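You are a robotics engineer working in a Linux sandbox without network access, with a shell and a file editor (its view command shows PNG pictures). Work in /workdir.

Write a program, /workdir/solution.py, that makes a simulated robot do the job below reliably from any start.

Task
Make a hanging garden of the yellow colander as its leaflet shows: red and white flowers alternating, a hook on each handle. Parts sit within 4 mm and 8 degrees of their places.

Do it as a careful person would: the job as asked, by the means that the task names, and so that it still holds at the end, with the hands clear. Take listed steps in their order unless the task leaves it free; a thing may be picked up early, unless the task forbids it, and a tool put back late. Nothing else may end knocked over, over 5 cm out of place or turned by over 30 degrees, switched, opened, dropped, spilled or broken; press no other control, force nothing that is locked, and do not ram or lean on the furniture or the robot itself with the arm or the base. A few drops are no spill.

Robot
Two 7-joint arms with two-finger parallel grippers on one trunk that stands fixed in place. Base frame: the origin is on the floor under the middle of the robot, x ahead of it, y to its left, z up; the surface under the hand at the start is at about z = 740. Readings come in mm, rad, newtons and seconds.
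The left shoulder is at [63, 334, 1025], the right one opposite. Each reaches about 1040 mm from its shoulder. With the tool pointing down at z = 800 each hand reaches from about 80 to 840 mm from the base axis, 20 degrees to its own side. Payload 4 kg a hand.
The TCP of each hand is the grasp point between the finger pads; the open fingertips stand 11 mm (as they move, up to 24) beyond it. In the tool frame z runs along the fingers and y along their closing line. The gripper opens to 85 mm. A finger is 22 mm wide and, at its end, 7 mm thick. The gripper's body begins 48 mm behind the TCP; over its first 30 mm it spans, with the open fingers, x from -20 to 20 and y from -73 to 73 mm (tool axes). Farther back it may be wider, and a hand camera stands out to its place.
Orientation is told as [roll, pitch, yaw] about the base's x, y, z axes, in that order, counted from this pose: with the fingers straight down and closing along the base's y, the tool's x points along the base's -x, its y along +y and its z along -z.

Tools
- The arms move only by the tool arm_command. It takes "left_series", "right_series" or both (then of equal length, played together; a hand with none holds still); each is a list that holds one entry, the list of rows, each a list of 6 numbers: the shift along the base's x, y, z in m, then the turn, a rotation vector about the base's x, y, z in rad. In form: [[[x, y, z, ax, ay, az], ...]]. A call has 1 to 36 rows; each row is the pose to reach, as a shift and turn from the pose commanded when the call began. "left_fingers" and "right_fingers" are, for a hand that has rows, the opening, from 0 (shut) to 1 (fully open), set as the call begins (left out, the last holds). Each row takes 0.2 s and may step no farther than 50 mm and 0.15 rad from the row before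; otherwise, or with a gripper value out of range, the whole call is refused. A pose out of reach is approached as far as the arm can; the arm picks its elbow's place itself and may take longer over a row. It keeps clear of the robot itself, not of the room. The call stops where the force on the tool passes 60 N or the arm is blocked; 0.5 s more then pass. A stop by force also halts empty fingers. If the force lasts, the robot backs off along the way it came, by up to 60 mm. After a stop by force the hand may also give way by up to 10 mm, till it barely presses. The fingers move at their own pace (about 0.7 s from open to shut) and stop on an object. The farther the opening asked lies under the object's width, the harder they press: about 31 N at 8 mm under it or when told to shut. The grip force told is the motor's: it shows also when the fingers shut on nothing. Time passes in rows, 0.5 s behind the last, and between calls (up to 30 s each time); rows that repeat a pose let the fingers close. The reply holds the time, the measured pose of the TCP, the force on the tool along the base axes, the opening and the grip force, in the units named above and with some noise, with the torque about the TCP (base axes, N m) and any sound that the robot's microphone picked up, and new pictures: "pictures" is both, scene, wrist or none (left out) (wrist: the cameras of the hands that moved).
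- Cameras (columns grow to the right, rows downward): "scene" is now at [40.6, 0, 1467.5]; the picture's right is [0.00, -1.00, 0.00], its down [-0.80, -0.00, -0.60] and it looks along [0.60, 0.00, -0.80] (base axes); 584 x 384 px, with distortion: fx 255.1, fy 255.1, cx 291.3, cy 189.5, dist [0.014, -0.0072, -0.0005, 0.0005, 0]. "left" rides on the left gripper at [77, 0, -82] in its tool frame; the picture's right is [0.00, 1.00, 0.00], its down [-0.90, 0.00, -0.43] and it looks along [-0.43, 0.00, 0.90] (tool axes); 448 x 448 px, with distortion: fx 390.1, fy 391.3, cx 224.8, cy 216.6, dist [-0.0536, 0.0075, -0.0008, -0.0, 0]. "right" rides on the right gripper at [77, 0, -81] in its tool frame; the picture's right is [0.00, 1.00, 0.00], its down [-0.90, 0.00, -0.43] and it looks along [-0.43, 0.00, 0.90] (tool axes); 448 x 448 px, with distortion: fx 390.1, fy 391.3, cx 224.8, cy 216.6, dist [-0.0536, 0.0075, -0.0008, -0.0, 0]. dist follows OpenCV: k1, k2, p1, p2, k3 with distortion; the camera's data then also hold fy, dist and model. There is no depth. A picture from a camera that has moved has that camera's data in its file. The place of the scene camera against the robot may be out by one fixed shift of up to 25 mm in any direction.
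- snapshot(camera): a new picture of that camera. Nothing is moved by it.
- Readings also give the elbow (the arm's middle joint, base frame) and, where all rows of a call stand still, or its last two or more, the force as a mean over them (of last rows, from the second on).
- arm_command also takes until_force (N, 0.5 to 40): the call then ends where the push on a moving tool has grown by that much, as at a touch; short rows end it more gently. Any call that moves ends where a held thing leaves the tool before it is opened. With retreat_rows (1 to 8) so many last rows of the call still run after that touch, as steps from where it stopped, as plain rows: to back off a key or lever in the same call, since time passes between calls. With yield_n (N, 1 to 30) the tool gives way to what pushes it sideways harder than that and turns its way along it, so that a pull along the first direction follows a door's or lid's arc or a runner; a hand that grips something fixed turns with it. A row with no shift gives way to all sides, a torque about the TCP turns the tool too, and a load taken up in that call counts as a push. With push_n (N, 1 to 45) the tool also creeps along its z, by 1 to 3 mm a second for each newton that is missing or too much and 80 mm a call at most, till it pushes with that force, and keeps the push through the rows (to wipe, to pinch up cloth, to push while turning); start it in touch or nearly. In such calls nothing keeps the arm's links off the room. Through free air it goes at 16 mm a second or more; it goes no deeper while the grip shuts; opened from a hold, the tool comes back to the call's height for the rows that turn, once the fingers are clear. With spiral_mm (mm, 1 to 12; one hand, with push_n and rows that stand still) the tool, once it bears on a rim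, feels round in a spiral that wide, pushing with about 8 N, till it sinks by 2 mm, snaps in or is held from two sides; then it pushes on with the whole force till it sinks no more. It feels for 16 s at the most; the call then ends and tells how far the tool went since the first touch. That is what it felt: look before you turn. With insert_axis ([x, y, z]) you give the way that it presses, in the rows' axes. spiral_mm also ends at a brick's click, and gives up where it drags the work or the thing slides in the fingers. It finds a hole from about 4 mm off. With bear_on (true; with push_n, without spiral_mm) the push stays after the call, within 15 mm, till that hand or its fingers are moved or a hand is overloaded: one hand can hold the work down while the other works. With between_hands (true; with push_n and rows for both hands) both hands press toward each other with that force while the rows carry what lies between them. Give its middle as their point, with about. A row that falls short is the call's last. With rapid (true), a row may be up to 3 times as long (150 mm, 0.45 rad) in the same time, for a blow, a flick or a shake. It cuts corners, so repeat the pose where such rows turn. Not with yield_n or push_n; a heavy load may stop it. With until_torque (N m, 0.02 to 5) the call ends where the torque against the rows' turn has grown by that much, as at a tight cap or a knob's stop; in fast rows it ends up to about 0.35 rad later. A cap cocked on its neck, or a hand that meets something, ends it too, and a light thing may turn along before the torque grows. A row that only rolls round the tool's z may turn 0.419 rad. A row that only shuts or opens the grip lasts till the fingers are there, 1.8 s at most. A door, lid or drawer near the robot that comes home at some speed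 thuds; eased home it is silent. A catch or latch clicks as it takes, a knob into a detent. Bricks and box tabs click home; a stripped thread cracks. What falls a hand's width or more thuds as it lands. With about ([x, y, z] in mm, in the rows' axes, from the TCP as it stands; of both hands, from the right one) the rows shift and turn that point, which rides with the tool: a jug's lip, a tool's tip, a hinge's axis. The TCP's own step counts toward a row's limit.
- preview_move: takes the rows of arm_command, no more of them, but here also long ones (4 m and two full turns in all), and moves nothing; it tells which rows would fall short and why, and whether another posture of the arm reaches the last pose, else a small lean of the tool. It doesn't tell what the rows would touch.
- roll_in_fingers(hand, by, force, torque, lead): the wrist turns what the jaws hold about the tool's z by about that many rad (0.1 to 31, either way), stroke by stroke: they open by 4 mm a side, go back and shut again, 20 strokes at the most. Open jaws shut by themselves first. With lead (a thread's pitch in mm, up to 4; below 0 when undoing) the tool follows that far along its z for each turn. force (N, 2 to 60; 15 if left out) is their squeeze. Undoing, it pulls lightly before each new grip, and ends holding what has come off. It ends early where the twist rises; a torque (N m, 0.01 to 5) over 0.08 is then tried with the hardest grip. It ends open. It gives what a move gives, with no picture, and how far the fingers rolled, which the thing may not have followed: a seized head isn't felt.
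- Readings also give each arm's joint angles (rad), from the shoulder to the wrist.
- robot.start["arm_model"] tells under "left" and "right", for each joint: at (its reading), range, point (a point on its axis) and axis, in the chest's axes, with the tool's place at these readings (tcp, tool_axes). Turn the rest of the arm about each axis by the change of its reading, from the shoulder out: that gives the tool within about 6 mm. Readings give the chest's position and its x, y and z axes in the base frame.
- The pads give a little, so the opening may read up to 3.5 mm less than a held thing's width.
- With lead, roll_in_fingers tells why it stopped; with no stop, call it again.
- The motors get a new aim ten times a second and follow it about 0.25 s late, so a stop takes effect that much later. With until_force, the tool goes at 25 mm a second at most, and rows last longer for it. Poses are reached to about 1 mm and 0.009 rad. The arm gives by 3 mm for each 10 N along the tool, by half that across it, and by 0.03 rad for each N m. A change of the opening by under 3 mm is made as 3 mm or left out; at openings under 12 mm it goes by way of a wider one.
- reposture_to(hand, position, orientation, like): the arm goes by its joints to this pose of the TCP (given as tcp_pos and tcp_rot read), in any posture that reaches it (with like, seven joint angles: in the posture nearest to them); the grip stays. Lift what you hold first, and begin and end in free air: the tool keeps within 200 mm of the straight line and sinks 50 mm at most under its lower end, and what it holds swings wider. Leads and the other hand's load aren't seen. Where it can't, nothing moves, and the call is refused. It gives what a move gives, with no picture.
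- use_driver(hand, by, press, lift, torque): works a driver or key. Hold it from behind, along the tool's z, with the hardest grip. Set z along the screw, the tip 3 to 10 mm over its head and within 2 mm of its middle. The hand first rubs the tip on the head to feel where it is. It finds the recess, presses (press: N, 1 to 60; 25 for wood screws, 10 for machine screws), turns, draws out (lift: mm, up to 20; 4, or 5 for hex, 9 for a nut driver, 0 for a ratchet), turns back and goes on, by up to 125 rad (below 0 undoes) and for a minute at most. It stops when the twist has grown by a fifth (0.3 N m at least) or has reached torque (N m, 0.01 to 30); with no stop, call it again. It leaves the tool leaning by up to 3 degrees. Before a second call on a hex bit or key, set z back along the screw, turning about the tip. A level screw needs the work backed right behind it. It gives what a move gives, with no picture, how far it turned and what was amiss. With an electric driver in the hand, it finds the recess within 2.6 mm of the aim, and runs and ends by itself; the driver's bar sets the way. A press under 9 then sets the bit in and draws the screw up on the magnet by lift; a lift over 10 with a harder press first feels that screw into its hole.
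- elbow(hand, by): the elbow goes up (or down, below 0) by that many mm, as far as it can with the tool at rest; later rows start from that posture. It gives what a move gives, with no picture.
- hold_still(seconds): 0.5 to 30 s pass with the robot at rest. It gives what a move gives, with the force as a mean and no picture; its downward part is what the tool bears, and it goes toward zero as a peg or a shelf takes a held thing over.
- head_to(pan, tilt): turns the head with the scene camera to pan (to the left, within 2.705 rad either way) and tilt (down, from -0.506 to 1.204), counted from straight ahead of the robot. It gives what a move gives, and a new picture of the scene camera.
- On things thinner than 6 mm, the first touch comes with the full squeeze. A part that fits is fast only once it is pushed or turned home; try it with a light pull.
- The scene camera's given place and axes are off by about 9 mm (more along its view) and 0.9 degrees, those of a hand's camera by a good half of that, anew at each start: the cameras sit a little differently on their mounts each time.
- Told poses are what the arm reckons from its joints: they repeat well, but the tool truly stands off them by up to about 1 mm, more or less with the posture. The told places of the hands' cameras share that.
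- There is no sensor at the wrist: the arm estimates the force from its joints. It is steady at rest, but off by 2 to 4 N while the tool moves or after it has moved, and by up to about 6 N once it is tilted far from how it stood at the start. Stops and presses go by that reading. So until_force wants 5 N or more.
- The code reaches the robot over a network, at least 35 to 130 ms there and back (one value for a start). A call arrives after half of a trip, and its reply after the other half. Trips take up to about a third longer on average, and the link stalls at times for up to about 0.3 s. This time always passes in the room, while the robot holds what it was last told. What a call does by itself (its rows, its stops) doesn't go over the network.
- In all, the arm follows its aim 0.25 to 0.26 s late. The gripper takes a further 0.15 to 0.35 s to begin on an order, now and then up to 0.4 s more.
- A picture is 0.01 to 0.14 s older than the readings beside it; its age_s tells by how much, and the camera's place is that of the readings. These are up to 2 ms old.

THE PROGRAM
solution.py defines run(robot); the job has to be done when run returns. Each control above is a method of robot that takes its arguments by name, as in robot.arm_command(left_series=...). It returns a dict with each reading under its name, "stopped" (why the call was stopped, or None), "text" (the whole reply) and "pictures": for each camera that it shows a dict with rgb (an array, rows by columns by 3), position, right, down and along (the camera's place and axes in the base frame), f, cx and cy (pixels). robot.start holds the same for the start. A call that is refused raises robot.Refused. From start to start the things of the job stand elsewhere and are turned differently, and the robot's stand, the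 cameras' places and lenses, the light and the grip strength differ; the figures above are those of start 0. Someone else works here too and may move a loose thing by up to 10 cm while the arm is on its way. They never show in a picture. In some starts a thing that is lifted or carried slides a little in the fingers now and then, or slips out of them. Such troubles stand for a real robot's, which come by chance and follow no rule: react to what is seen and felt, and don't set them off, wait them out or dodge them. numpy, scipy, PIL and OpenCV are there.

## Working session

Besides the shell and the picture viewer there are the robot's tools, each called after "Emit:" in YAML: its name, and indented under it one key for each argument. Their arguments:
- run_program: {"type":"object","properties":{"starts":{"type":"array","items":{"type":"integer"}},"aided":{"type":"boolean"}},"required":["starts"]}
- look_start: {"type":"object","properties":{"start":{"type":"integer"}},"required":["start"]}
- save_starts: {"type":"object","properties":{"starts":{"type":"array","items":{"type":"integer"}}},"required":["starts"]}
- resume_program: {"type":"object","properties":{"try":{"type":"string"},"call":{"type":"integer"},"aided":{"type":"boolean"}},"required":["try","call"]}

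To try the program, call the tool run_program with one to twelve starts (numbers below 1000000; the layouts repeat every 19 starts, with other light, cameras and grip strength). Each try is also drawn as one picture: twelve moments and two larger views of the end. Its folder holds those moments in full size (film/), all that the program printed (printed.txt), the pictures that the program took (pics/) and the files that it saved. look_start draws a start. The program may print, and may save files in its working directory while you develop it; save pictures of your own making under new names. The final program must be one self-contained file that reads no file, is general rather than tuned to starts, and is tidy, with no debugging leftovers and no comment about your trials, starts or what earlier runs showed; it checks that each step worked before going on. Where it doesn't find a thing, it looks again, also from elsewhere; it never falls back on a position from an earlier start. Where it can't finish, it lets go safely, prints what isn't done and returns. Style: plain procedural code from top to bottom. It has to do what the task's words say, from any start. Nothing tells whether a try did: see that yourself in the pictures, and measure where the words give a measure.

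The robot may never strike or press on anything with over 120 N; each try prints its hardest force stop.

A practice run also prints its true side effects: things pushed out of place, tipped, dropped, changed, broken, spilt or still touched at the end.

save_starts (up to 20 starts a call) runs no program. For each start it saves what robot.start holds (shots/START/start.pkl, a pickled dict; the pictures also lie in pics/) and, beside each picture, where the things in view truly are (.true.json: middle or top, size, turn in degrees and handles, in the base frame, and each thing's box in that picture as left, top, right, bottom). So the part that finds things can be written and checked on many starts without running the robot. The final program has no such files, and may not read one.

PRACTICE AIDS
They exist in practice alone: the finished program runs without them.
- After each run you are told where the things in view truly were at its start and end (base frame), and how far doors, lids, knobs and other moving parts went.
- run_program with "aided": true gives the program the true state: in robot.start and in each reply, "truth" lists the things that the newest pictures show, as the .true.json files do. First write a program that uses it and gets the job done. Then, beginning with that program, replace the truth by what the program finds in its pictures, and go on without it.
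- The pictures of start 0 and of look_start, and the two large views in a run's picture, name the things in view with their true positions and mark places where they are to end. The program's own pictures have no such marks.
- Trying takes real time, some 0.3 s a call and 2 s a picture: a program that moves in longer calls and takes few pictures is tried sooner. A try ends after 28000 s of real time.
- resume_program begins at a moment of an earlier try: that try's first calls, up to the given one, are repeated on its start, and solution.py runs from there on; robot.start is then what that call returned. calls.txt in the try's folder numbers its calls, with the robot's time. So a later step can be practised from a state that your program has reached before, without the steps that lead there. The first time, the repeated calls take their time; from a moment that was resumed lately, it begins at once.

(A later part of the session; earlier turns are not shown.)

View /tmp/a.png

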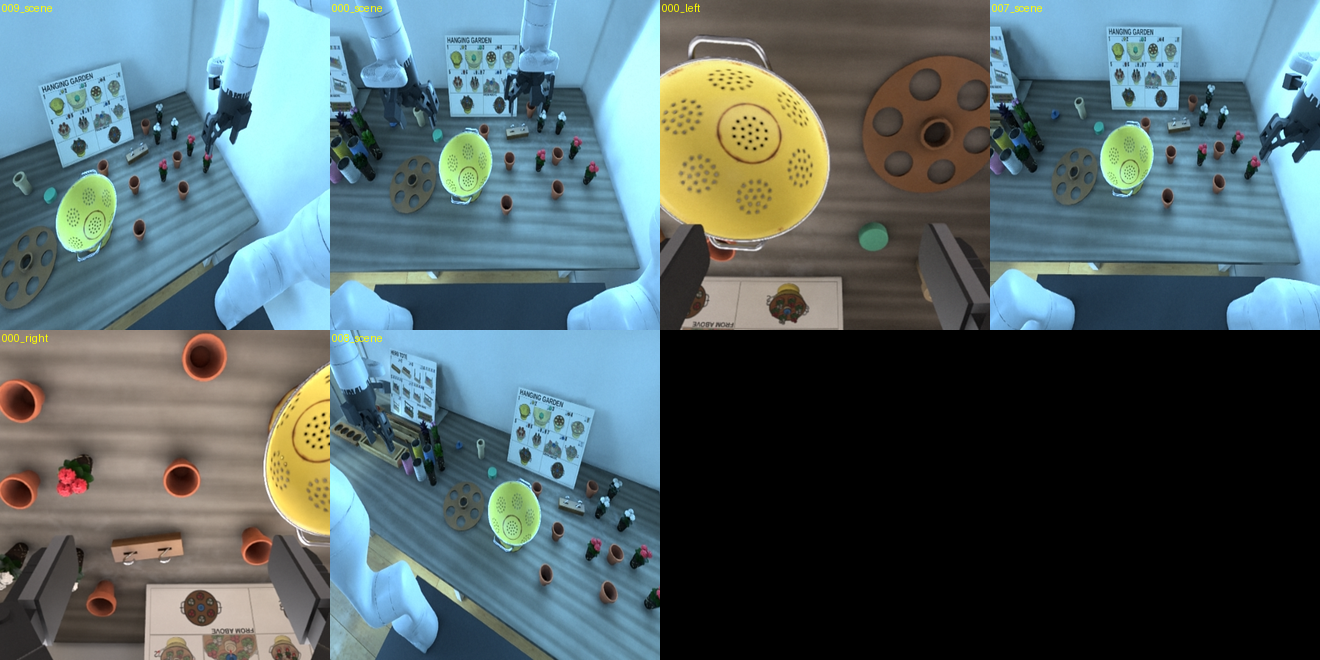

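```bash
cd /workdir; ls dev; wc -l dev/*; cat dev/c_colander.py; ls runs/071_start157 | head -20
```

```text
a_motion.py
b_camera.py
c_colander.py
d_parts.py
e_plan.py
f_job.py
g_hooks.py
rec.py
z_run.py
   254 dev/a_motion.py
   143 dev/b_camera.py
   137 dev/c_colander.py
   162 dev/d_parts.py
   415 dev/e_plan.py
   438 dev/f_job.py
   399 dev/g_hooks.py
    41 dev/rec.py
    56 dev/z_run.py
  2045 total


# ---------------------------------------------------------------- the colander, and the hand cameras' mounts

RIM = np.vstack([ring(121.2, 130.8, count=96), ring(118.1, 129.3, count=96)]).reshape(8, 24, 3)


def drain_holes():
    """The holes of the colander, with x along its handles and z from the table."""
    half = [(72.2, 6.5, 51.4), (75.3, 17.6, 55.7), (81.8, 6.4, 60.5), (81.7, 23.9, 63.8), (88.3, 12.7, 68.8),
            (89.9, 23.9, 74.0), (95.3, 6.4, 77.8), (97.3, 17.6, 83.5), (101.6, 6.5, 89.3)]
    cluster = np.array([(89.2, 0.0, 68.8)] + [(x, side * y, z) for x, y, z in half for side in (1, -1)])
    bottom = ([np.zeros(3)] + [12.8 * level(k * np.pi / 3) for k in range(6)]
              + [25.3 * level(0.2596 + k * np.pi / 6) for k in range(12)])
    return np.vstack([np.array(bottom) + 29.6 * UP] + [cluster @ turn(0.1526 + k * np.pi / 3).T for k in range(6)])


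def dark_dots(cam):
    bright = cv2.GaussianBlur(cam.rgb[..., :2].astype(np.float32).mean(2), (0, 0), 0.8)
    around = cv2.morphologyEx(bright, cv2.MORPH_CLOSE, cv2.getStructuringElement(cv2.MORPH_ELLIPSE, (19, 19)))
    depth = (around - bright) / np.maximum(around, 50)
    count, labels, stats, _ = cv2.connectedComponentsWithStats(((depth > 0.18) & (around > 70)).astype(np.uint8))
    dots = [i for i in range(1, count) if 4 <= stats[i, 4] <= 220 and max(stats[i, 2:4]) <= 18
            and stats[i, 4] > 0.45 * stats[i, 2] * stats[i, 3]]
    return np.array(ndimage.center_of_mass(np.clip(depth - 0.12, 0, 0.25), labels, dots)).reshape(-1, 2)[:, ::-1]


def vote_for_colander(cam, dots, holes, heights):
    """The place and yaw at which most drain holes fall on dark dots."""
    best, cell = (0, None), 2.5
    for foot in rig.table + np.array(heights):
        seen = np.array([unproject(cam, dots, foot + z)[:, :2] for z in holes[:, 2]])
        for yaw in np.arange(0, np.pi / 3, 0.03):
            origins = (seen - (holes @ turn(yaw).T)[:, None, :2]).reshape(-1, 2)
            corner = np.median(seen[0], axis=0) - 40 * cell
            cells = np.clip((origins - corner) // cell, -4, 83).astype(int) + 4
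            votes = np.bincount(cells @ [88, 1], minlength=88 * 88).reshape(88, 88)[1:-1, 1:-1]
            votes = cv2.GaussianBlur(votes.astype(np.float32), (0, 0), 0.8)
            if votes.max() > best[0]:
                peak = corner + (np.array(np.unravel_index(votes.argmax(), votes.shape)) - 2.5) * cell
                best = (votes.max(), np.array([*peak, foot, 0.0, 0.0, yaw]))
    return best[1]


def spot_colander():
    """Rough place of the largest yellow thing in the head camera."""
    for pan, tilt in ((0.0, 0.95), (0.4, 0.85), (-0.4, 0.85)):
        cam = camera_of(rig.robot.head_to(pan=pan, tilt=tilt)["pictures"]["scene"], np.zeros(6))
        red, green, blue = np.moveaxis(cam.rgb.astype(float), -1, 0)
        yellow = (green > 1.35 * blue + 12) & (green > 0.78 * red) & (red > 0.85 * green)
        for blob in blobs(yellow, least=800)[:1]:
            return unproject(cam, [middle_of(blob)], rig.table + 105)[0] - 105 * UP
    raise RuntimeError("the colander was not found")


def match_holes(cam, dots, pose):
    """Pair drain holes with dark dots, from a rough pose of the colander on."""
    def pixels_at(p):
        return project(cam, drain_holes() @ Rotation.from_euler("xyz", p[3:]).as_matrix().T + p[:3])

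    for limit in (7.0, 4.0, 2.5, 1.5):
        gaps, closest = cKDTree(dots).query(pixels_at(pose))
        good = gaps < limit
        if good.sum() >= 8:
            pose = least_squares(lambda p: (pixels_at(p)[good] - dots[closest[good]]).ravel(), pose,
                                 loss="soft_l1", x_scale="jac").x
    return drain_holes()[good], dots[closest[good]], pose


def fit_drain_holes(cams, mount, known=None):
    """The colander's place and yaw from its holes, or None. With no pose known, the camera's mount is fitted too."""
    free, pairs, start = known is None, [], None
    for cam in cams:
        dots = dark_dots(cam)
        if len(dots) < (50 if free else 10):
            continue
        pose = vote_for_colander(cam, dots, drain_holes(), np.arange(-24, 25, 8) if free else [0])
        pose[5] = pose[5] if start is None else start[3] + wrap(pose[5] - start[3], np.pi / 3)
        holes, seen, fitted = max((match_holes(cam, dots, rough) for rough in ([pose] if free else [known, pose])),
                                  key=lambda match: len(match[0]))
        if len(holes) >= max(50 if free else 10, 0.4 * len(dots)):
            pairs.append((cam.picture, holes, seen))
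            start = (pose if free else fitted)[[0, 1, 2, 5]] if start is None else start
    if len(pairs) < (4 if free else 1):
        return None

    def misses(p):
        """The misses in pixels, and the errors of the mount and of the arm's pose in each picture by their usual sizes."""
        errors = p[4:].reshape(-1, 6)
        mounts = errors[0] + errors[1:] if free else [mount]
        return np.concatenate([(project(camera_of(picture, error), points @ turn(p[3]).T + p[:3]) - dots).ravel()
                               for (picture, points, dots), error in zip(pairs, mounts)]
                              + [np.ravel(errors[:1] * np.repeat([0.04, 30], 3)),
                                 np.ravel(errors[1:] * np.repeat([0.4, 150], 3)), [0 if free else 2 * (p[2] - rig.table)]])

    fit = least_squares(misses, np.append(start, np.zeros(6 * (len(pairs) + 1) * free)), x_scale="jac")
    return (fit.x[:3], fit.x[3], fit.x[4:10]) if fit.fun.std() < 1.5 and np.abs(fit.x[10:]).max(initial=0) < 4 else None


def calibrate(hand):
    """Measure a hand camera's mount and grey on the colander. Returns the colander's place, yaw and pictures."""
    for _ in range(4):
        park("left")
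        park("right")
        middle = spot_colander() + 30 * UP
        side = np.sign(SHOULDER[hand][1])
        cams = [view(hand, middle, distance, side * spin, lean) for distance, spin, lean in
                ((400, 0, 0.44), (290, -1.4, 0.44), (270, -0.5, 0.05), (290, 0, 0.8), (270, 0.6, 0.1), (290, 1.5, 0.44))]
        fit = fit_drain_holes(cams, np.zeros(6))
        if fit:
            colours = np.vstack([cam.rgb[:290:4, ::4].reshape(-1, 3) for cam in cams]) + 8.0
            tints = np.log(colours[:, [0, 2]] / colours[:, [1]])
            rig.grey[hand] = np.median(tints[(np.abs(tints).max(1) < 0.35) & (colours.max(1) < 230)], 0)
            rig.mount[hand] = fit[2]
            return fit[0], fit[1], [develop(cam.picture, hand) for cam in cams]
    raise RuntimeError("the colander could not be measured")


def handle_edges():
    """Both edges of the bar and the legs of each handle, as seen from above."""
    curves = []
    for leg in ([(140.4, 24), (139, 29.5), (135.5, 34), (130, 38), (124, 40.3), (119, 41.7)],
                [(132.8, 23), (132, 25.5), (130.2, 28), (126.5, 31.3), (123, 33.3), (120, 34.7)]):
        bend = np.c_[lines(np.array(leg), 5).reshape(-1, 2)[:24], np.full(24, 126.0)]
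        curves += [bend, bend * (1, -1, 1), lines(bend[:1] * [(1, 1, 1), (1, -1, 1)], 24)[0]]
    return np.vstack([curves, curves @ turn(np.pi).T])


def measure_colander():
    """Calibrate both hands, and find the table's height and the colander with its handles."""
    first = calibrate("right")[0]
    place, yaw, cams = calibrate("left")
    rig.table = (first[2] + place[2]) / 2
    poses = np.array([(*place[:2], yaw + k * np.pi / 3) for k in range(3)])
    scores = sum(agreement(cam, standing(handle_edges(), poses, rig.table), 1.5) for cam in cams)
    job.at, job.yaw = np.array([*place[:2], rig.table]), poses[scores.argmax(), 2]
    log('colander', job.at, np.degrees(job.yaw), scores)  #DEV
calls.txt
film
film.png
pics
printed.txt
solution.py
```

```bash
cd /workdir; cat dev/b_camera.py; cat dev/g_hooks.py
```

```text
# ---------------------------------------------------------------- cameras

def camera_of(picture, mount):
    """A picture with its camera's place, corrected by the measured error of the mount."""
    axes = Rotation.from_matrix(np.array([picture["right"], picture["down"], picture["along"]]).T).as_matrix()
    lens = np.array([[picture["f"], 0, picture["cx"]], [0, picture["fy"], picture["cy"]], [0, 0, 1.0]])
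    return SimpleNamespace(at=picture["position"] + axes @ mount[:3], lens=lens, picture=picture,
                           axes=axes @ Rotation.from_rotvec(mount[3:]).as_matrix(),
                           dist=np.array(picture["dist"], float), rgb=picture["rgb"])


def snapshot(hand):
    return develop(rig.robot.snapshot(camera=hand)["pictures"][hand], hand)


def develop(picture, hand):
    """A hand camera's picture with its brightness, its tint against the table's grey, and its edges."""
    cam = camera_of(picture, rig.mount[hand])
    cam.hand = hand
    smooth = cv2.GaussianBlur(cam.rgb.astype(np.float32), (0, 0), 1.0) + 8
    cam.bright = smooth.mean(2)
    cam.tint = (np.log(smooth[..., [0, 2]] / smooth[..., [1]]) - rig.grey[hand]).astype(np.float32)
    dx, dy = (cv2.Sobel(np.sqrt(smooth), -1, *order) * 100 for order in ((1, 0), (0, 1)))
    on_edge = cv2.Canny(dx.astype(np.int16), dy.astype(np.int16), 110, 170, L2gradient=True) > 0
    doubled = on_edge * np.minimum(np.hypot(dx, dy).max(2) / 300, 1) * np.exp(1j * np.angle(((dx + 1j * dy) ** 2).sum(2)))
    cam.edges = np.dstack([doubled.real, doubled.imag]).astype(np.float32)
    return cam


def project(cam, points):
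    local = (np.asarray(points, float) - cam.at) @ cam.axes
    x, y = np.moveaxis(np.clip(local[..., :2] / np.maximum(local[..., 2:], 1.0), -1.6, 1.6), -1, 0)
    k1, k2, p1, p2, k3 = cam.dist
    r2 = x * x + y * y
    gain = 1 + r2 * (k1 + r2 * (k2 + r2 * k3))
    bent = np.stack([x * gain + 2 * p1 * x * y + p2 * (r2 + 2 * x * x),
                     y * gain + 2 * p2 * x * y + p1 * (r2 + 2 * y * y)], -1)
    return bent * np.diag(cam.lens)[:2] + cam.lens[:2, 2]


def unproject(cam, pixels, height):
    """Where the rays of pixels reach a height."""
    flat = cv2.undistortPoints(np.asarray(pixels, float).reshape(-1, 1, 2), cam.lens, cam.dist).reshape(-1, 2)
    rays = np.c_[flat, np.ones(len(flat))] @ cam.axes.T
    return cam.at + rays * ((height - cam.at[2]) / np.minimum(rays[:, 2], -0.05))[:, None]


def sample(image, pixels):
    count = pixels.size // 2
    grid = np.resize(pixels.astype(np.float32), (count // 1024 + 1, 1024, 2))
    values = cv2.remap(image.astype(np.float32), grid, None, cv2.INTER_LINEAR, borderMode=cv2.BORDER_CONSTANT)
    return values.reshape(grid.size // 2, -1)[:count].reshape(pixels.shape[:-1] + image.shape[2:])


def blobs(mask, least=1):
    """Masks of the connected parts of a mask, the largest first."""
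    count, labels, stats, _ = cv2.connectedComponentsWithStats(mask.astype(np.uint8))
    order = sorted(range(1, count), key=lambda i: -stats[i, 4])
    return [labels == i for i in order if stats[i, 4] >= least]


def middle_of(mask):
    return np.argwhere(mask).mean(0)[::-1]


def ring(radius, height, centre=(0.0, 0.0), count=24):
    angles = np.arange(count) * 2 * np.pi / count
    return np.c_[centre[0] + radius * np.cos(angles), centre[1] + radius * np.sin(angles), np.full(count, height)]


def lines(corners, count=12):
    return np.array([np.linspace(a, b, count + 2)[1:-1] for a, b in zip(corners, corners[1:])])


def lattice(*ranges):
    return np.stack(np.meshgrid(*ranges, indexing="ij"), -1).reshape(-1, len(ranges))


def posed(curves, places, turns):
    """Copies of some curves at several places, each turned by its rotation vector."""
    turned = curves.reshape(-1, 3) @ Rotation.from_rotvec(turns).as_matrix().transpose(0, 2, 1)
    return (turned + places[:, None]).reshape((-1,) + curves.shape)


def agreement(cam, curves, slack):
    """For each set of curves, the share that runs along edges of the picture, give or take some mm."""
    pixels = project(cam, curves)
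    blur = max(0.8, slack * cam.lens[0, 0] / np.linalg.norm(curves.reshape(-1, 3).mean(0) - cam.at))
    field = cv2.GaussianBlur(cam.edges, (0, 0), blur) * blur * 2.3
    field /= np.maximum(1, np.linalg.norm(field, axis=2, keepdims=True))
    dx, dy = np.moveaxis(np.gradient(pixels, axis=-2), -1, 0)
    seen = sample(field, pixels)
    return ((seen[..., 0] * (dy * dy - dx * dx) - seen[..., 1] * 2 * dx * dy) / (dx * dx + dy * dy + 1e-9)).mean((-1, -2))


def mark_wires(cam, behind=None):
    """Mark what differs from a picture of the background, or else from its own surroundings."""
    behind = cv2.medianBlur(cam.rgb, 23) if behind is None else behind.rgb
    change = np.log((cv2.GaussianBlur(cam.rgb, (0, 0), 0.8) + 30.0) / (cv2.GaussianBlur(behind, (0, 0), 0.8) + 30.0))
    cam.wires = np.clip(np.linalg.norm(change - np.median(change, (0, 1)), axis=2) / 0.19 - 0.3, 0, 1).astype(np.float32)
    return cam


def wire_agreement(cam, curves, slack):
    """For each set of curves, how well they follow a marked wire that is free on both its sides."""
    scale = cam.lens[0, 0] / np.linalg.norm(curves.reshape(-1, 3).mean(0) - cam.at)
    field, pixels = cv2.GaussianBlur(cam.wires, (0, 0), max(slack, 0.7) * scale), project(cam, curves)
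    across = np.gradient(pixels, axis=-2)[..., ::-1] * (1, -1)
    across *= (3.4 + slack) * scale / (np.linalg.norm(across, axis=-1, keepdims=True) + 1e-9)
    return (sample(field, pixels) - (sample(field, pixels + across) + sample(field, pixels - across)) / 2).mean((-1, -2))


def fit_edges(cams, curves_at, start, steps, slack, measure=agreement):
    """Search ever finer grids of parameters for the curves that lie best on the pictures' edges."""
    best, offsets = np.array(start, float), lattice(*[np.arange(-2, 3)] * len(start)) * steps
    while True:
        scores = np.mean([measure(cam, curves_at(best + offsets), max(slack, 0.45)) for cam in cams], 0)
        best = best + offsets[scores.argmax()]
        if slack < 0.15:
            return best, scores.max()
        offsets, slack = offsets * 0.55, slack * 0.55


def fit_pose(cam, curves, place, axes, pivot, freedoms, slack, measure=agreement):
    """Fit a thing's pose by steps along some freedoms, each a shift and a turn about a pivot."""
    def poses_at(steps):
        motion = steps @ np.array(freedoms)
        turns = Rotation.from_rotvec(motion[:, 3:])
        return pivot + turns.apply(place - pivot) + motion[:, :3], (turns * Rotation.from_matrix(axes)).as_rotvec()

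    steps, score = fit_edges([cam], lambda p: posed(curves, *poses_at(p)), np.zeros(len(freedoms)), 1, slack, measure)
    places, turns = poses_at(steps[None])
    return places[0], Rotation.from_rotvec(turns[0]).as_matrix(), score


def shift(vector):
    return np.append(vector, np.zeros(3))


def twist(vector):
    return np.append(np.zeros(3), vector)


# ---------------------------------------------------------------- hooks: where they are, and how to hold them

def half_hook(radius):
    """A curve round one loop and down to the middle of the hook."""
    arc = np.array([(radius * np.cos(angle), 0, radius * np.sin(angle)) for angle in np.linspace(-0.1, np.pi + 0.73, 21)])
    return np.vstack([arc, arc[-1] + np.outer(np.arange(1, 6) / 5, (7.45, 0, -8.33))])


def hook_grip(heading, lean, width, aside, depth):
    """A hook's pose in the tool's frame, given the hand's attitude in the hook's frame."""
    return SimpleNamespace(foot=np.array([aside, 0, fingertip(width) - depth]), axes=tool_axes(heading, lean).T,
                           width=width, lean=lean)


# A hook's frame lies at the centre of the loop that is held, with x toward that loop's tip and z away from the
# other loop. It is hung with the back of the loop pinched, which leaves the eye free. Where it stands too far
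# off for that, or lies flat, the fingers span the loop instead, and the other hand takes it over.
HOOK = np.array([half_hook(10), -half_hook(10) - 30 * UP])
HOOK_TOP = np.array([half_hook(radius) for radius in (10, 8, 12)])
HOOK_EDGES = np.array([end * (half_hook(radius) + 15 * UP) for radius in (8, 12) for end in (1, -1)])
OTHER_END = np.diag([-1.0, 1.0, -1.0])
PINCHES = [hook_grip(np.arccos(side), side * lean, 4, side * 15.5, 4)
           for side in (1, -1) for lean in np.arange(-1.4, 0.61, 0.1)]
SPANS = [hook_grip(side * np.pi / 2, lean, 24, 0, depth) for side in (1, -1)
         for lean, depth in ((1.3, 7), (np.pi / 2, 2.3), (-np.pi / 2, 2.3))]
LEANS = np.arange(-2.1, 2.11, 0.1)
PARTS["hook"] = SimpleNamespace(part="hook", radius=40, jaws=(24, 42, 15), fallen=SimpleNamespace(body=HOOK.reshape(-1, 3)))


def holding(grip, loop, axes):
    """The pose of a hand that has a hook in a grip, when the hook has a given pose."""
    tool = axes @ grip.axes.T
    return (loop - tool @ grip.foot, *attitude_of(tool))


def on_handle(side, outside=0.0, above=0.0, tip=0.0):
    """The pose of a hook whose loop is centred on a handle's bar, or stands off from there. Its top may tip inward."""
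    out = job.yaw + side * np.pi
    axes = Rotation.from_euler("ZY", [out + np.pi, tip]).as_matrix()
    return job.at + 136.6 * level(out) + 126 * UP + axes @ (-outside, 0, above), axes


def plan_hanging(hand, grips, side):
    """For each grip, its merit for hanging a hook on a handle, and how far the hook is tipped to ease the reach."""
    points, bar, plans = obstacles(), on_handle(side)[0], np.full((len(grips), 2), -np.inf)
    points = points[(points[:, 2] > bar[2] + 14) | (np.linalg.norm((points - bar)[:, :2], axis=1) > 70)]
    for (k, grip), tip in product(enumerate(grips), (0.0, 0.06, -0.06, 0.12, -0.12, 0.18, 0.24, 0.3, 0.36, 0.42)):
        if (grip.width < 10 and plans[k, 0] < 20 - 20 * abs(tip)
                and reaches(hand, *holding(grip, *on_handle(side, 22, 45, tip)))):
            merit = merit_of(hand, holding(grip, *on_handle(side, tip=tip)), points, 35) - 20 * abs(tip)
            plans[k] = max(tuple(plans[k]), (merit, tip))
    return plans.T


def plan_hook(hooks, side):
    """The hook, hand and grip that suit both the hook's place and the handle, or at least its place."""
    plans, points = [], obstacles(job.block)
    for hand in SHOULDER:
        for grip, hanging in zip(PINCHES + SPANS, plan_hanging(hand, PINCHES + SPANS, side)[0]):
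            for hook in hooks:
                pos, _, lean = pose = holding(grip, hook.at, hook.axes)
                lowest = pos[2] - fingertip(grip.width) * np.cos(lean) - 11 * abs(np.sin(lean))
                if abs((hook.axes @ grip.axes[1])[2]) < 0.1 and lowest > hook.floor:
                    merit = merit_of(hand, pose, points, 35, grip.width + 18)
                    plans += [(merit + max(hanging, -5) - 5 * abs(lean), hook, hand, grip)] * int(merit > 0)
    if not plans:
        raise RuntimeError("no hook was found within reach")
    return max(plans, key=lambda plan: plan[0])[1:]


def top_agreement(cam, curves, slack):
    """How well a picture shows a hook's top, both as a marked wire and by its two edges."""
    return (wire_agreement(cam, curves[:, :1], slack) + agreement(cam, curves[:, 1:], 0.7 * slack)) / 2


def hooks_in_block(cam, block):
    """The hooks that a picture from the side shows in the block's slots, upright or tipped over."""
    hooks, tips = [], np.arange(-1.2, 1.21, 0.1)
    outline = standing(PARTS["block"].outline, np.array([(*block.at[:2], block.yaw)]), rig.table)[0]
    for pivot in block.at + 15 * UP + np.outer([32.5, -32.5], level(block.yaw)):
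        turns = Rotation.from_euler("ZY", lattice([block.yaw, block.yaw + np.pi], tips))
        curves = posed(HOOK_TOP + 30 * UP, np.tile(pivot, (len(turns), 1)), turns.as_rotvec())
        best, fits = top_agreement(cam, curves, 2.0).reshape(2, -1).argmax(1), []
        for axes in turns.as_matrix().reshape(2, -1, 3, 3)[[0, 1, 0, 1], [*best, len(tips) // 2, len(tips) // 2]]:
            along = level(bearing(axes[:, 0]))
            fits.append(fit_pose(cam, HOOK_TOP, pivot + 30 * axes[:, 2], axes, pivot,
                                 [shift(0.3 * along), twist(0.02 * along), twist(0.03 * axes[:, 1])], 0.8, top_agreement))
        place, axes, score = max(fits, key=lambda fit: fit[2] + 0.1 * fit[1][2, 2])
        heading, tip, _ = Rotation.from_matrix(axes).as_euler("ZYX")
        log('  slot', (place - pivot) @ turn(heading), tip, [f[2] for f in fits], true('hook', pivot + 30 * UP))  #DEV
        if score > 0.21 + 0.1 * abs(tip):
            axes = Rotation.from_euler("ZY", [block.yaw + np.pi * (np.cos(heading - block.yaw) < 0), tip]).as_matrix()
            loop = place - axes[:, 1] * ((place - pivot) @ axes[:, 1])
            hooks.append(SimpleNamespace(at=loop, axes=axes, floor=rig.table + 27, marks=outline - loop))
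    return hooks


def read_block(leans):
    """Look at the block from the side, at the best of some leans, and return the hooks in it."""
    for least in (0.38, 0.3, 0.22, 0.15):
        look_for("block", job.block.at if job.block else job.at)
        if not loose("block"):
            break
        block = job.block = max(loose("block"), key=lambda thing: thing.score)
        target, points, choices = block.at + 35 * UP, obstacles(), []
        for hand, lean in product(SHOULDER, leans):
            heading = outward(hand, target) + wrap(block.yaw + np.pi / 2 - outward(hand, target), np.pi)
            pos = target - tool_axes(heading, lean) @ (CAMERA_AT + CAMERA_ALONG * 230)
            choices.append((merit_of(hand, (pos, heading, lean), points, 100, 85) + 20 * lean, hand, heading, lean))
        merit, hand, heading, lean = max(choices)
        if merit > 10:
            cam = mark_wires(view(hand, target, 230, heading - outward(hand, target), lean))
            place, axes, score = fit_pose(cam, PARTS["block"].outline, block.at, turn(block.yaw), block.at,
                                          [shift((2, 0, 0)), shift((0, 2, 0)), twist(0.02 * UP)], 1.8)
            log('  block', hand, lean, place - block.at, score)  #DEV
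            if score > least:
                block.at, block.yaw = place, bearing(axes[:, 0])
                return hooks_in_block(cam, block)
        forget(block)
    return []


def hook_lying(cam):
    """What looks most like a hook flat on the table, as its middle, its axes and a score."""
    pixels = np.argwhere(cam.edges.any(2) & ~silhouettes(cam, [job.leaflet, colander_surface()]))[:, ::-1]
    spots = unproject(cam, np.vstack([pixels, [[224, 224]]]), rig.table + 2)
    spots = np.unique(np.round(spots / 3), axis=0) * (3, 3, 0) + (rig.table + 2) * UP
    on_table = (np.abs(spots[:, 0] - 600) < 360) & (spots[:, 1] > rig.wall + 15) & (spots[:, 1] < job.at[1] + 420)
    spots = np.vstack([spots[on_table], job.at])
    turns = Rotation.from_euler("ZX", lattice(np.arange(0, np.pi, 0.17), [np.pi / 2, -np.pi / 2])).as_matrix()
    wire = HOOK[:, ::2] + 15 * UP
    starts = [spots[agreement(cam, spots[:, None, None] + wire @ axes.T, 1.5).argmax()] for axes in turns]
    return max((fit_pose(cam, HOOK_EDGES, start, axes, start, [shift((1, 0, 0)), shift((0, 1, 0)), twist(0.04 * UP)], 1.0)
                for start, axes in zip(starts, turns)), key=lambda fit: fit[2])


def find_hooks():
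    """The hooks in the block, or else one that has fallen on the table, once for each of its loops."""
    hooks = read_block((1.3, 1.15, 1.0, 0.8, 0.3)) or read_block((0.9, 0.75, 0.3))
    around = [("right", *(job.at + 200 * level(angle))[:2], 0, LOOK_DOWN) for angle in AROUND[::9]]
    for stop in sorted(around + SURVEY + CORNERS, key=lambda stop: apart(stop[1:], job.lost_at)):
        if hooks:
            break
        middle, axes, score = hook_lying(survey(*stop))
        log('  flat hook', middle, score, true('hook', middle))  #DEV
        if score > 0.25:
            middle, axes, score = hook_lying(view(stop[0], middle, 380))
            log('  closer', middle, score, true('hook', middle))  #DEV
        hooks = [SimpleNamespace(at=middle + 15 * end[:, 2], axes=end, floor=rig.table - 2,
                                 marks=(HOOK_EDGES - 15 * UP) @ end.T) for end in (axes, axes @ OTHER_END) if score > 0.4]
    return hooks


def grip_hook(hand, grip):
    """Shut the fingers on a hook. If they have it, it becomes the load."""
    width = set_fingers(hand, max(grip.width - 9, 0))
    log('  hook grip', width)  #DEV
    if not 0.8 * grip.width - 1.2 < width < grip.width + 3:
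        set_fingers(hand, grip.width + 18)
        return False
    job.load = SimpleNamespace(kind="hook", hand=hand, foot=grip.foot, axes=grip.axes, width=width,
                               passes=job.load.passes + 1 if job.load else 0)
    return True


def take_hook(hook, hand, grip):
    """Grip a hook where it stands or lies, and lift it."""
    goal, heading, lean = holding(grip, hook.at, hook.axes)
    above = within_reach(hand, goal + 50 * UP, heading, lean)
    if cross(hand, goal, heading, lean) or move_exactly(hand, above, heading, lean):
        return
    place, _, score = fit_pose(snapshot(hand), hook.marks, hook.at, np.eye(3), hook.at,
                               [shift((1, 0, 0)), shift((0, 1, 0)), twist(0.01 * UP)], 1.0)
    log('  close', place - hook.at, score)  #DEV
    if score < 0.22:
        return
    goal = goal + place - hook.at
    set_fingers(hand, grip.width + 18)
    if not move(hand, goal + 25 * UP, heading, lean, until_force=8):
        move_exactly(hand, goal + 25 * UP, heading, lean)
        move(hand, goal, heading, lean, step=5, until_force=8)
        log('  lift', tool_frame(hand)[0] - goal, rig.reading["stopped"])  #DEV
        if tool_frame(hand)[0][2] < goal[2] + 3:
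            grip_hook(hand, grip)
    move(hand, goal + 35 * UP, step=8)


# ---------------------------------------------------------------- hooks: from hand to hand, and onto a handle

def hook_held():
    if job.load and rig.reading[job.load.hand + "_opening"] < job.load.width - 2:
        log('  LOST hook')  #DEV
        job.load, job.lost_at = None, tool_frame(job.load.hand)[0]
    return job.load is not None


def meeting_places():
    """Points above the table, beside the colander."""
    places = lattice([-220, 220, -150, 150], [480, 400], [340, 270])[:, [1, 0, 2]] + (0, job.at[1], rig.table)
    return places[(places[:, 1] > -340) & (places[:, 1] < 420)]


def plan_showing():
    """Poses in which one hand holds the hook flat to the other's camera, if it can be with no garden behind it."""
    load, points = job.load, obstacles()
    hand, side = load.hand, np.sign(SHOULDER[load.hand][1])
    views = [(loop, side * facing) for facing in (np.pi / 2, 1.2, 1.95, 0.8) for loop in meeting_places()]
    for loop, facing in sorted(views, key=lambda pair: apart(pair[0] + 300 * level(pair[1]), job.at) < 260):
        looking = loop - 15 * UP - tool_axes(facing, 1.45) @ (CAMERA_AT + CAMERA_ALONG * 170), facing, 1.45
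        if all(merit_of(OTHER[hand], backed(looking, back), points, 0, 85) > 15 for back in (90, 0)):
            choices = []
            for heading, lean in product(facing + AROUND[::9], LEANS):
                axes = tool_axes(heading, lean) @ load.axes
                if abs(axes[:, 1] @ level(facing)) > 0.98 and abs(axes[2, 2]) > 0.7:
                    ease = axes[2, 2] - 0.2 * abs(lean - 0.2) - 0.2 * abs(wrap(heading + 0.8 * side))
                    choices.append((ease, holding(load, loop, axes)))
            for _, showing in sorted(choices, key=lambda choice: -choice[0]):
                if merit_of(hand, showing, points, 75) > 15:
                    return showing, looking
    raise RuntimeError("the hook cannot be shown to the other hand")


def measure_hook():
    """Show the hook to the other hand's camera, and measure how it sits in the fingers."""
    load, ((pos, *attitude), looking) = job.load, plan_showing()
    hand, other = load.hand, OTHER[load.hand]
    log('  showing', pos, attitude, looking)  #DEV
    if cross(hand, pos + 75 * UP, *attitude, 15, 70) or move(hand, pos + 75 * UP, *attitude) or not hook_held():
        return
    rig.out.add(other)
    set_fingers(other, 85)
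    if not (swing(other, *backed(looking, 90)) or move(other, *looking, settle=3)):
        behind = snapshot(other)
        move(hand, pos, *attitude, step=20, settle=3)
        cam, (pos, tool) = mark_wires(snapshot(other), behind), tool_frame(hand)
        loop, axes = pos + tool @ load.foot, tool @ load.axes
        fits = [fit_pose(cam, HOOK, loop, axes @ turn(flip), loop - 15 * axes[:, 2],
                         [shift(2.5 * axes[:, 0]), shift(2.5 * axes[:, 2]), twist(0.08 * axes[:, 1])], 2.0, wire_agreement)
                for flip in (0, np.pi)]
        place, turned, score = max(fits, key=lambda fit: fit[2])
        log('  shown', (place - loop) @ axes, np.degrees(Rotation.from_matrix(axes.T @ turned).as_rotvec()), [f[2] for f in fits], true('hook', loop - 15 * axes[:, 2] - 27 * UP))  #DEV
        if score > 0.25:
            load.foot, load.axes = (place - pos) @ tool, tool.T @ turned
    back_off(other, 90)


def plan_meeting(side):
    """The grip in which the other hand takes over the hook by its free loop, and the poses of both hands."""
    load, taker, points = job.load, OTHER[job.load.hand], obstacles()
    giver = np.vstack([lattice(np.linspace(x0, x1, 5), np.linspace(-y, y, 7), np.linspace(z0, z1, 7))
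                       for x0, x1, y, z0, z1 in hand_boxes(load.width)])
    giver = ((giver - load.foot) @ load.axes + 30 * UP) @ OTHER_END
    rooms = np.array([gap_to_hand(giver @ grip.axes.T + grip.foot, 22) for grip in PINCHES])
    merits = (np.maximum(plan_hanging(taker, PINCHES, side)[0], 0) + np.minimum(rooms, 14)
              - [5 * abs(grip.lean) for grip in PINCHES])
    turns = [tool_axes(*attitude) @ load.axes for attitude in product(AROUND, LEANS)]
    upright = [axes for axes in turns if abs(axes[2, 1]) < 0.055]
    for grip in [PINCHES[k] for k in np.argsort(-merits) if rooms[k] > 6]:
        def ease(axes):
            """High where each hand comes from its own side, not from below, and with its camera up."""
            tools = {load.hand: axes @ load.axes.T, taker: axes @ OTHER_END @ grip.axes.T}
            return (tools["right"][1, 2] - tools["left"][1, 2] - 2 * max(tools["right"][2, 2], tools["left"][2, 2], -0.2)
                    + 0.1 * (tools["right"][2, 0] + tools["left"][2, 0]))

        easiest = [axes for axes in sorted(upright, key=ease)[:-25:-1] if ease(axes) > 0.1]
        for axes, loop in product(easiest, meeting_places()):
            poses = {load.hand: holding(load, loop, axes), taker: holding(grip, loop - 30 * axes[:, 2], axes @ OTHER_END)}
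            if all(merit_of(hand, backed(pose, back), points, 0) > 19 for hand, pose in poses.items() for back in (70, 0)):
                log('hand over', ease(axes), grip.lean, grip.foot, poses['left'], poses['right'])  #DEV
                return grip, poses
    raise RuntimeError("the hook cannot be passed to the other hand")


def hand_over(side):
    giver, taker, width = job.load.hand, OTHER[job.load.hand], job.load.width
    grip, poses = plan_meeting(side)
    park(taker)
    set_fingers(taker, 22)
    if swing(giver, *poses[giver]) or move_exactly(giver, *poses[giver]) or not hook_held():
        return
    rig.out.add(taker)
    if not (swing(taker, *backed(poses[taker], 70)) or move_exactly(taker, *backed(poses[taker], 25), step=15)):
        move(taker, *poses[taker], step=6, until_force=8)
        log('  met', tool_frame(taker)[0] - poses[taker][0], tool_frame(giver)[0] - poses[giver][0], rig.reading["stopped"])  #DEV
        if np.linalg.norm(tool_frame(taker)[0] - poses[taker][0]) < 3 and grip_hook(taker, grip):
            log('  both', rig.reading["left_contact_force"], rig.reading["right_contact_force"])  #DEV
            set_fingers(giver, width + 18)
    back_off(OTHER[job.load.hand], 70)


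def find_handle(cam, side):
    """Shift the colander's place so that a handle lies where a picture shows it. False if it shows none."""
    curves = np.vstack([handle_edges()[:6], RIM[::4] @ turn(-np.pi / 4).T]) @ turn(side * np.pi).T
    place, _, score = fit_pose(cam, curves, job.at, turn(job.yaw), job.at, [shift((1.5, 0, 0)), shift((0, 1.5, 0))], 1.2)
    log('  handle', place - job.at, score, true('colander', place))  #DEV
    job.at = place if score > 0.35 else job.at
    return score > 0.35


def look_at_handle(side):
    """Carry the hook to where the hand's camera sees a handle past the fingers. False if it is not seen there."""
    load = job.load
    high, *attitude = holding(load, *on_handle(side, 0, 125, load.tip))
    sight, along = on_handle(side)[0] - high - tool_axes(*attitude) @ CAMERA_AT, tool_axes(*attitude) @ CAMERA_ALONG
    pos = within_reach(load.hand, high + (sight - along * sight[2] / min(along[2], -0.6)) * (1, 1, 0), *attitude)
    stopped = cross(load.hand, pos, *attitude, 15, 70) or move(load.hand, pos, *attitude, settle=3)
    return not stopped and find_handle(snapshot(load.hand), side)


def hang(side):
    """Carry the hook to a handle and thread its loop over the bar. False if it did not get there."""
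    load, hand = job.load, job.load.hand

    def pose(outside, above):
        return holding(load, *on_handle(side, outside, above, load.tip))

    if not look_at_handle(side) and hook_held():
        refind_colander(OTHER[hand])
        look_at_handle(side)
    if not hook_held():
        return False
    for above in (125, 60, 45):
        if move(hand, within_reach(hand, *pose(22, above)), *pose(22, above)[1:], step=20):
            return False
    find_handle(snapshot(hand), side)
    way = [(22, 28), (13.2, 17.8), (3.9, 7.3), (np.clip(16.5 - abs(load.foot[0]), 0.5, 3), -1)]
    move_exactly(hand, *pose(*way[0]), step=8)
    for k, offset in enumerate(way[1:]):
        if (move(hand, *pose(*offset), step=4, until_force=6) and k < 2) or not hook_held():
            log('  BLOCKED', k, rig.reading[hand + "_contact_force"])  #DEV
            for offset in way[k::-1] + [(22, 45)]:
                move(hand, *pose(*offset), step=6)
            return False
        log('  in', rig.reading["stopped"], rig.reading[hand + "_contact_force"])  #DEV
    job.load = None
    return True


def hook_on_handle(cam, side):
    """How far from the middle of a handle a picture shows a hook, or None if it shows none."""
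    find_handle(mark_wires(cam), side)
    loop, axes = on_handle(side, 0, -4.25)
    freedoms = [shift(3 * axes[:, 1]), twist(0.05 * UP)]
    place, _, score = fit_pose(cam, HOOK[:1], loop, axes, loop, freedoms, 1.5, wire_agreement)
    log('  hung', (place - loop) @ axes, score, true('hook', loop - 42 * UP))  #DEV
    return apart(place, loop) if score > 0.22 else None


def hook_hangs(side):
    """Whether a look from above, from one side or another, shows a hook on a handle."""
    bar = on_handle(side)[0]
    return any(hook_on_handle(view(nearer_hand(bar), bar, 260, spin), side) is not None for spin in (0.0, 1.0, -1.0))


def leave_hook(side, grip):
    """Let go of a hung hook and look at it, sliding it to the handle's middle if need be. False if it is not there."""
    for _ in range(3):
        set_fingers(grip.hand, 18)
        move(grip.hand, *holding(grip, *on_handle(side, 1, 45, grip.tip)), step=10)
        set_fingers(grip.hand, 85)
        off = hook_on_handle(snapshot(grip.hand), side)
        if off is None or off < 2.2:
            break
        set_fingers(grip.hand, 2 * off + 18)
        move(grip.hand, *holding(grip, *on_handle(side, 1, -2, grip.tip)), step=8, until_force=6)
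        set_fingers(grip.hand, 0)
    return off is not None or hook_hangs(side)


def hang_hook(side):
    """Bring a hook to one handle, passing it from hand to hand where one grip does not serve all the way.

    That turns it upside down, so it is passed back once if the first hand can hang it.
    """
    job.lost_at = on_handle(side)[0]
    for _ in range(12):
        if not hook_held():
            for hand in SHOULDER:
                if rig.reading[hand + "_opening"] < 60:
                    set_fingers(hand, 85)
            plan = plan_hook(find_hooks(), side)
            log('hook', side, plan[1], plan[2].lean, plan[2].foot, rig.reading["time_s"])  #DEV
            take_hook(*plan)
            if not job.load:
                job.failures.append((plan[1], *holding(plan[2], plan[0].at, plan[0].axes)))
        if hook_held():
            measure_hook()
        if hook_held():
            grip = job.load
            (merit,), (grip.tip,) = plan_hanging(grip.hand, [grip], side)
            log('  hanging', grip.hand, grip.passes, merit, grip.tip)  #DEV
            if merit < 3 or (grip.passes == 1 and plan_hanging(OTHER[grip.hand], PINCHES, side)[0].max() > 12):
                hand_over(side)
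            elif hang(side) and leave_hook(side, grip):
                job.hung.append(side)
                return
    raise RuntimeError("a hook could not be hung")
```

```bash
cd /workdir; cat runs/071_start157/printed.txt; ls runs/071_start157/pics | wc -l; ls runs/071_start157/pics | tail -150 | grep png | tr '\n' ' '; cat rng.py; head -c 1500 runs/071_start157/calls.txt
```

```text
Stopped: a hook could not be hung
Not in place: 2 hook
368
469_right.png 476_right.png 478_right.png 484_right.png 490_right.png 492_right.png 498_right.png 505_right.png 507_right.png 513_right.png 518_right.png 520_right.png 526_right.png 533_right.png 535_right.png 541_right.png 545_right.png 547_right.png 554_right.png 561_right.png 563_right.png 568_right.png 574_right.png 576_right.png 582_right.png 591_left.png 593_left.png 603_left.png 605_left.png 611_left.png 621_left.png 625_left.png 630_left.png 634_left.png 639_left.png 641_left.png 649_left.png 651_left.png 657_left.png 668_right.png 674_right.png 696_left.png 698_left.png 708_right.png 712_right.png 732_left.png 734_left.png 744_right.png 749_right.png 770_left.png 772_left.png 783_right.png 787_right.png 807_left.png 809_left.png 820_right.png 824_right.png 845_left.png 847_left.png 858_right.png 862_right.png 881_left.png 883_left.png 893_right.png 897_right.png 917_left.png 919_left.png 929_right.png 933_right.png 955_left.png 957_left.png 967_right.png 971_right.png 993_left.png 995_left.png import glob,os,sys
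from PIL import Image, ImageDraw
W=150; tiles=[]
for a in sys.argv[2:]:
    r,lo,hi=a.split(':')
    ps=sorted(glob.glob('runs/%s/pics/*.png'%r), key=lambda p:int(os.path.basename(p).split('_')[0]))
    tiles+=[(r,p) for p in ps if int(lo)<=int(os.path.basename(p).split('_')[0])<=int(hi)]
M=Image.new('RGB',(9*W,((len(tiles)+8)//9)*W))
for i,(r,p) in enumerate(tiles):
    im=Image.open(p).convert('RGB').resize((W,W),Image.LANCZOS); ImageDraw.Draw(im).text((2,2),r[-3:]+' '+os.path.basename(p)[:-4],fill=(255,255,0)); M.paste(im,((i%9)*W,(i//9)*W))
M.save(sys.argv[1]); print(len(tiles))
1 3.4 s reposture_to
2 6.4 s reposture_to
3 11.0 s reposture_to
4 16.0 s reposture_to
5 17.2 s head_to
6 19.4 s reposture_to
7 21.3 s reposture_to
8 21.5 s snapshot
9 27.7 s reposture_to
10 29.0 s arm_command
11 29.1 s snapshot
12 30.3 s arm_command
13 35.0 s reposture_to
14 36.5 s arm_command
15 36.6 s snapshot
16 38.0 s arm_command
17 42.5 s reposture_to
18 44.0 s arm_command
19 44.2 s snapshot
20 45.5 s arm_command
21 49.9 s reposture_to
22 51.3 s arm_command
23 51.5 s snapshot
24 52.8 s arm_command
25 57.5 s reposture_to
26 58.8 s arm_command
27 58.9 s snapshot
28 62.9 s arm_command
29 66.0 s reposture_to
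30 70.4 s reposture_to
31 71.5 s head_to
32 74.3 s reposture_to
33 76.9 s reposture_to
34 77.1 s snapshot
35 83.2 s reposture_to
36 84.5 s arm_command
37 84.7 s snapshot
38 85.8 s arm_command
39 90.5 s reposture_to
40 92.0 s arm_command
41 92.1 s snapshot
42 93.4 s arm_command
43 98.1 s reposture_to
44 99.5 s arm_command
45 99.7 s snapshot
46 101.0 s arm_command
47 105.5 s reposture_to
48 107.0 s arm_command
49 107.1 s snapshot
50 108.4 s arm_command
51 113.0 s reposture_to
52 114.2 s arm_command
53 114.3 s snapshot
54 118.0 s arm_command
55 120.2 s reposture_to
56 122.7 s reposture_to
57 122.8 s snapshot
58 126.5 s reposture_to
59 129.4 s reposture_to
60 132.0 s reposture_to
61 139.3 s reposture_to
62 139.6 s snapshot
63 142.6 s reposture_to
64 142.8 s snapshot
65 148.8 s reposture_to
66 149.1 s snapshot
67 152.2 s reposture_to
68 152.3 s snapshot
69 155.0 s reposture_t
```

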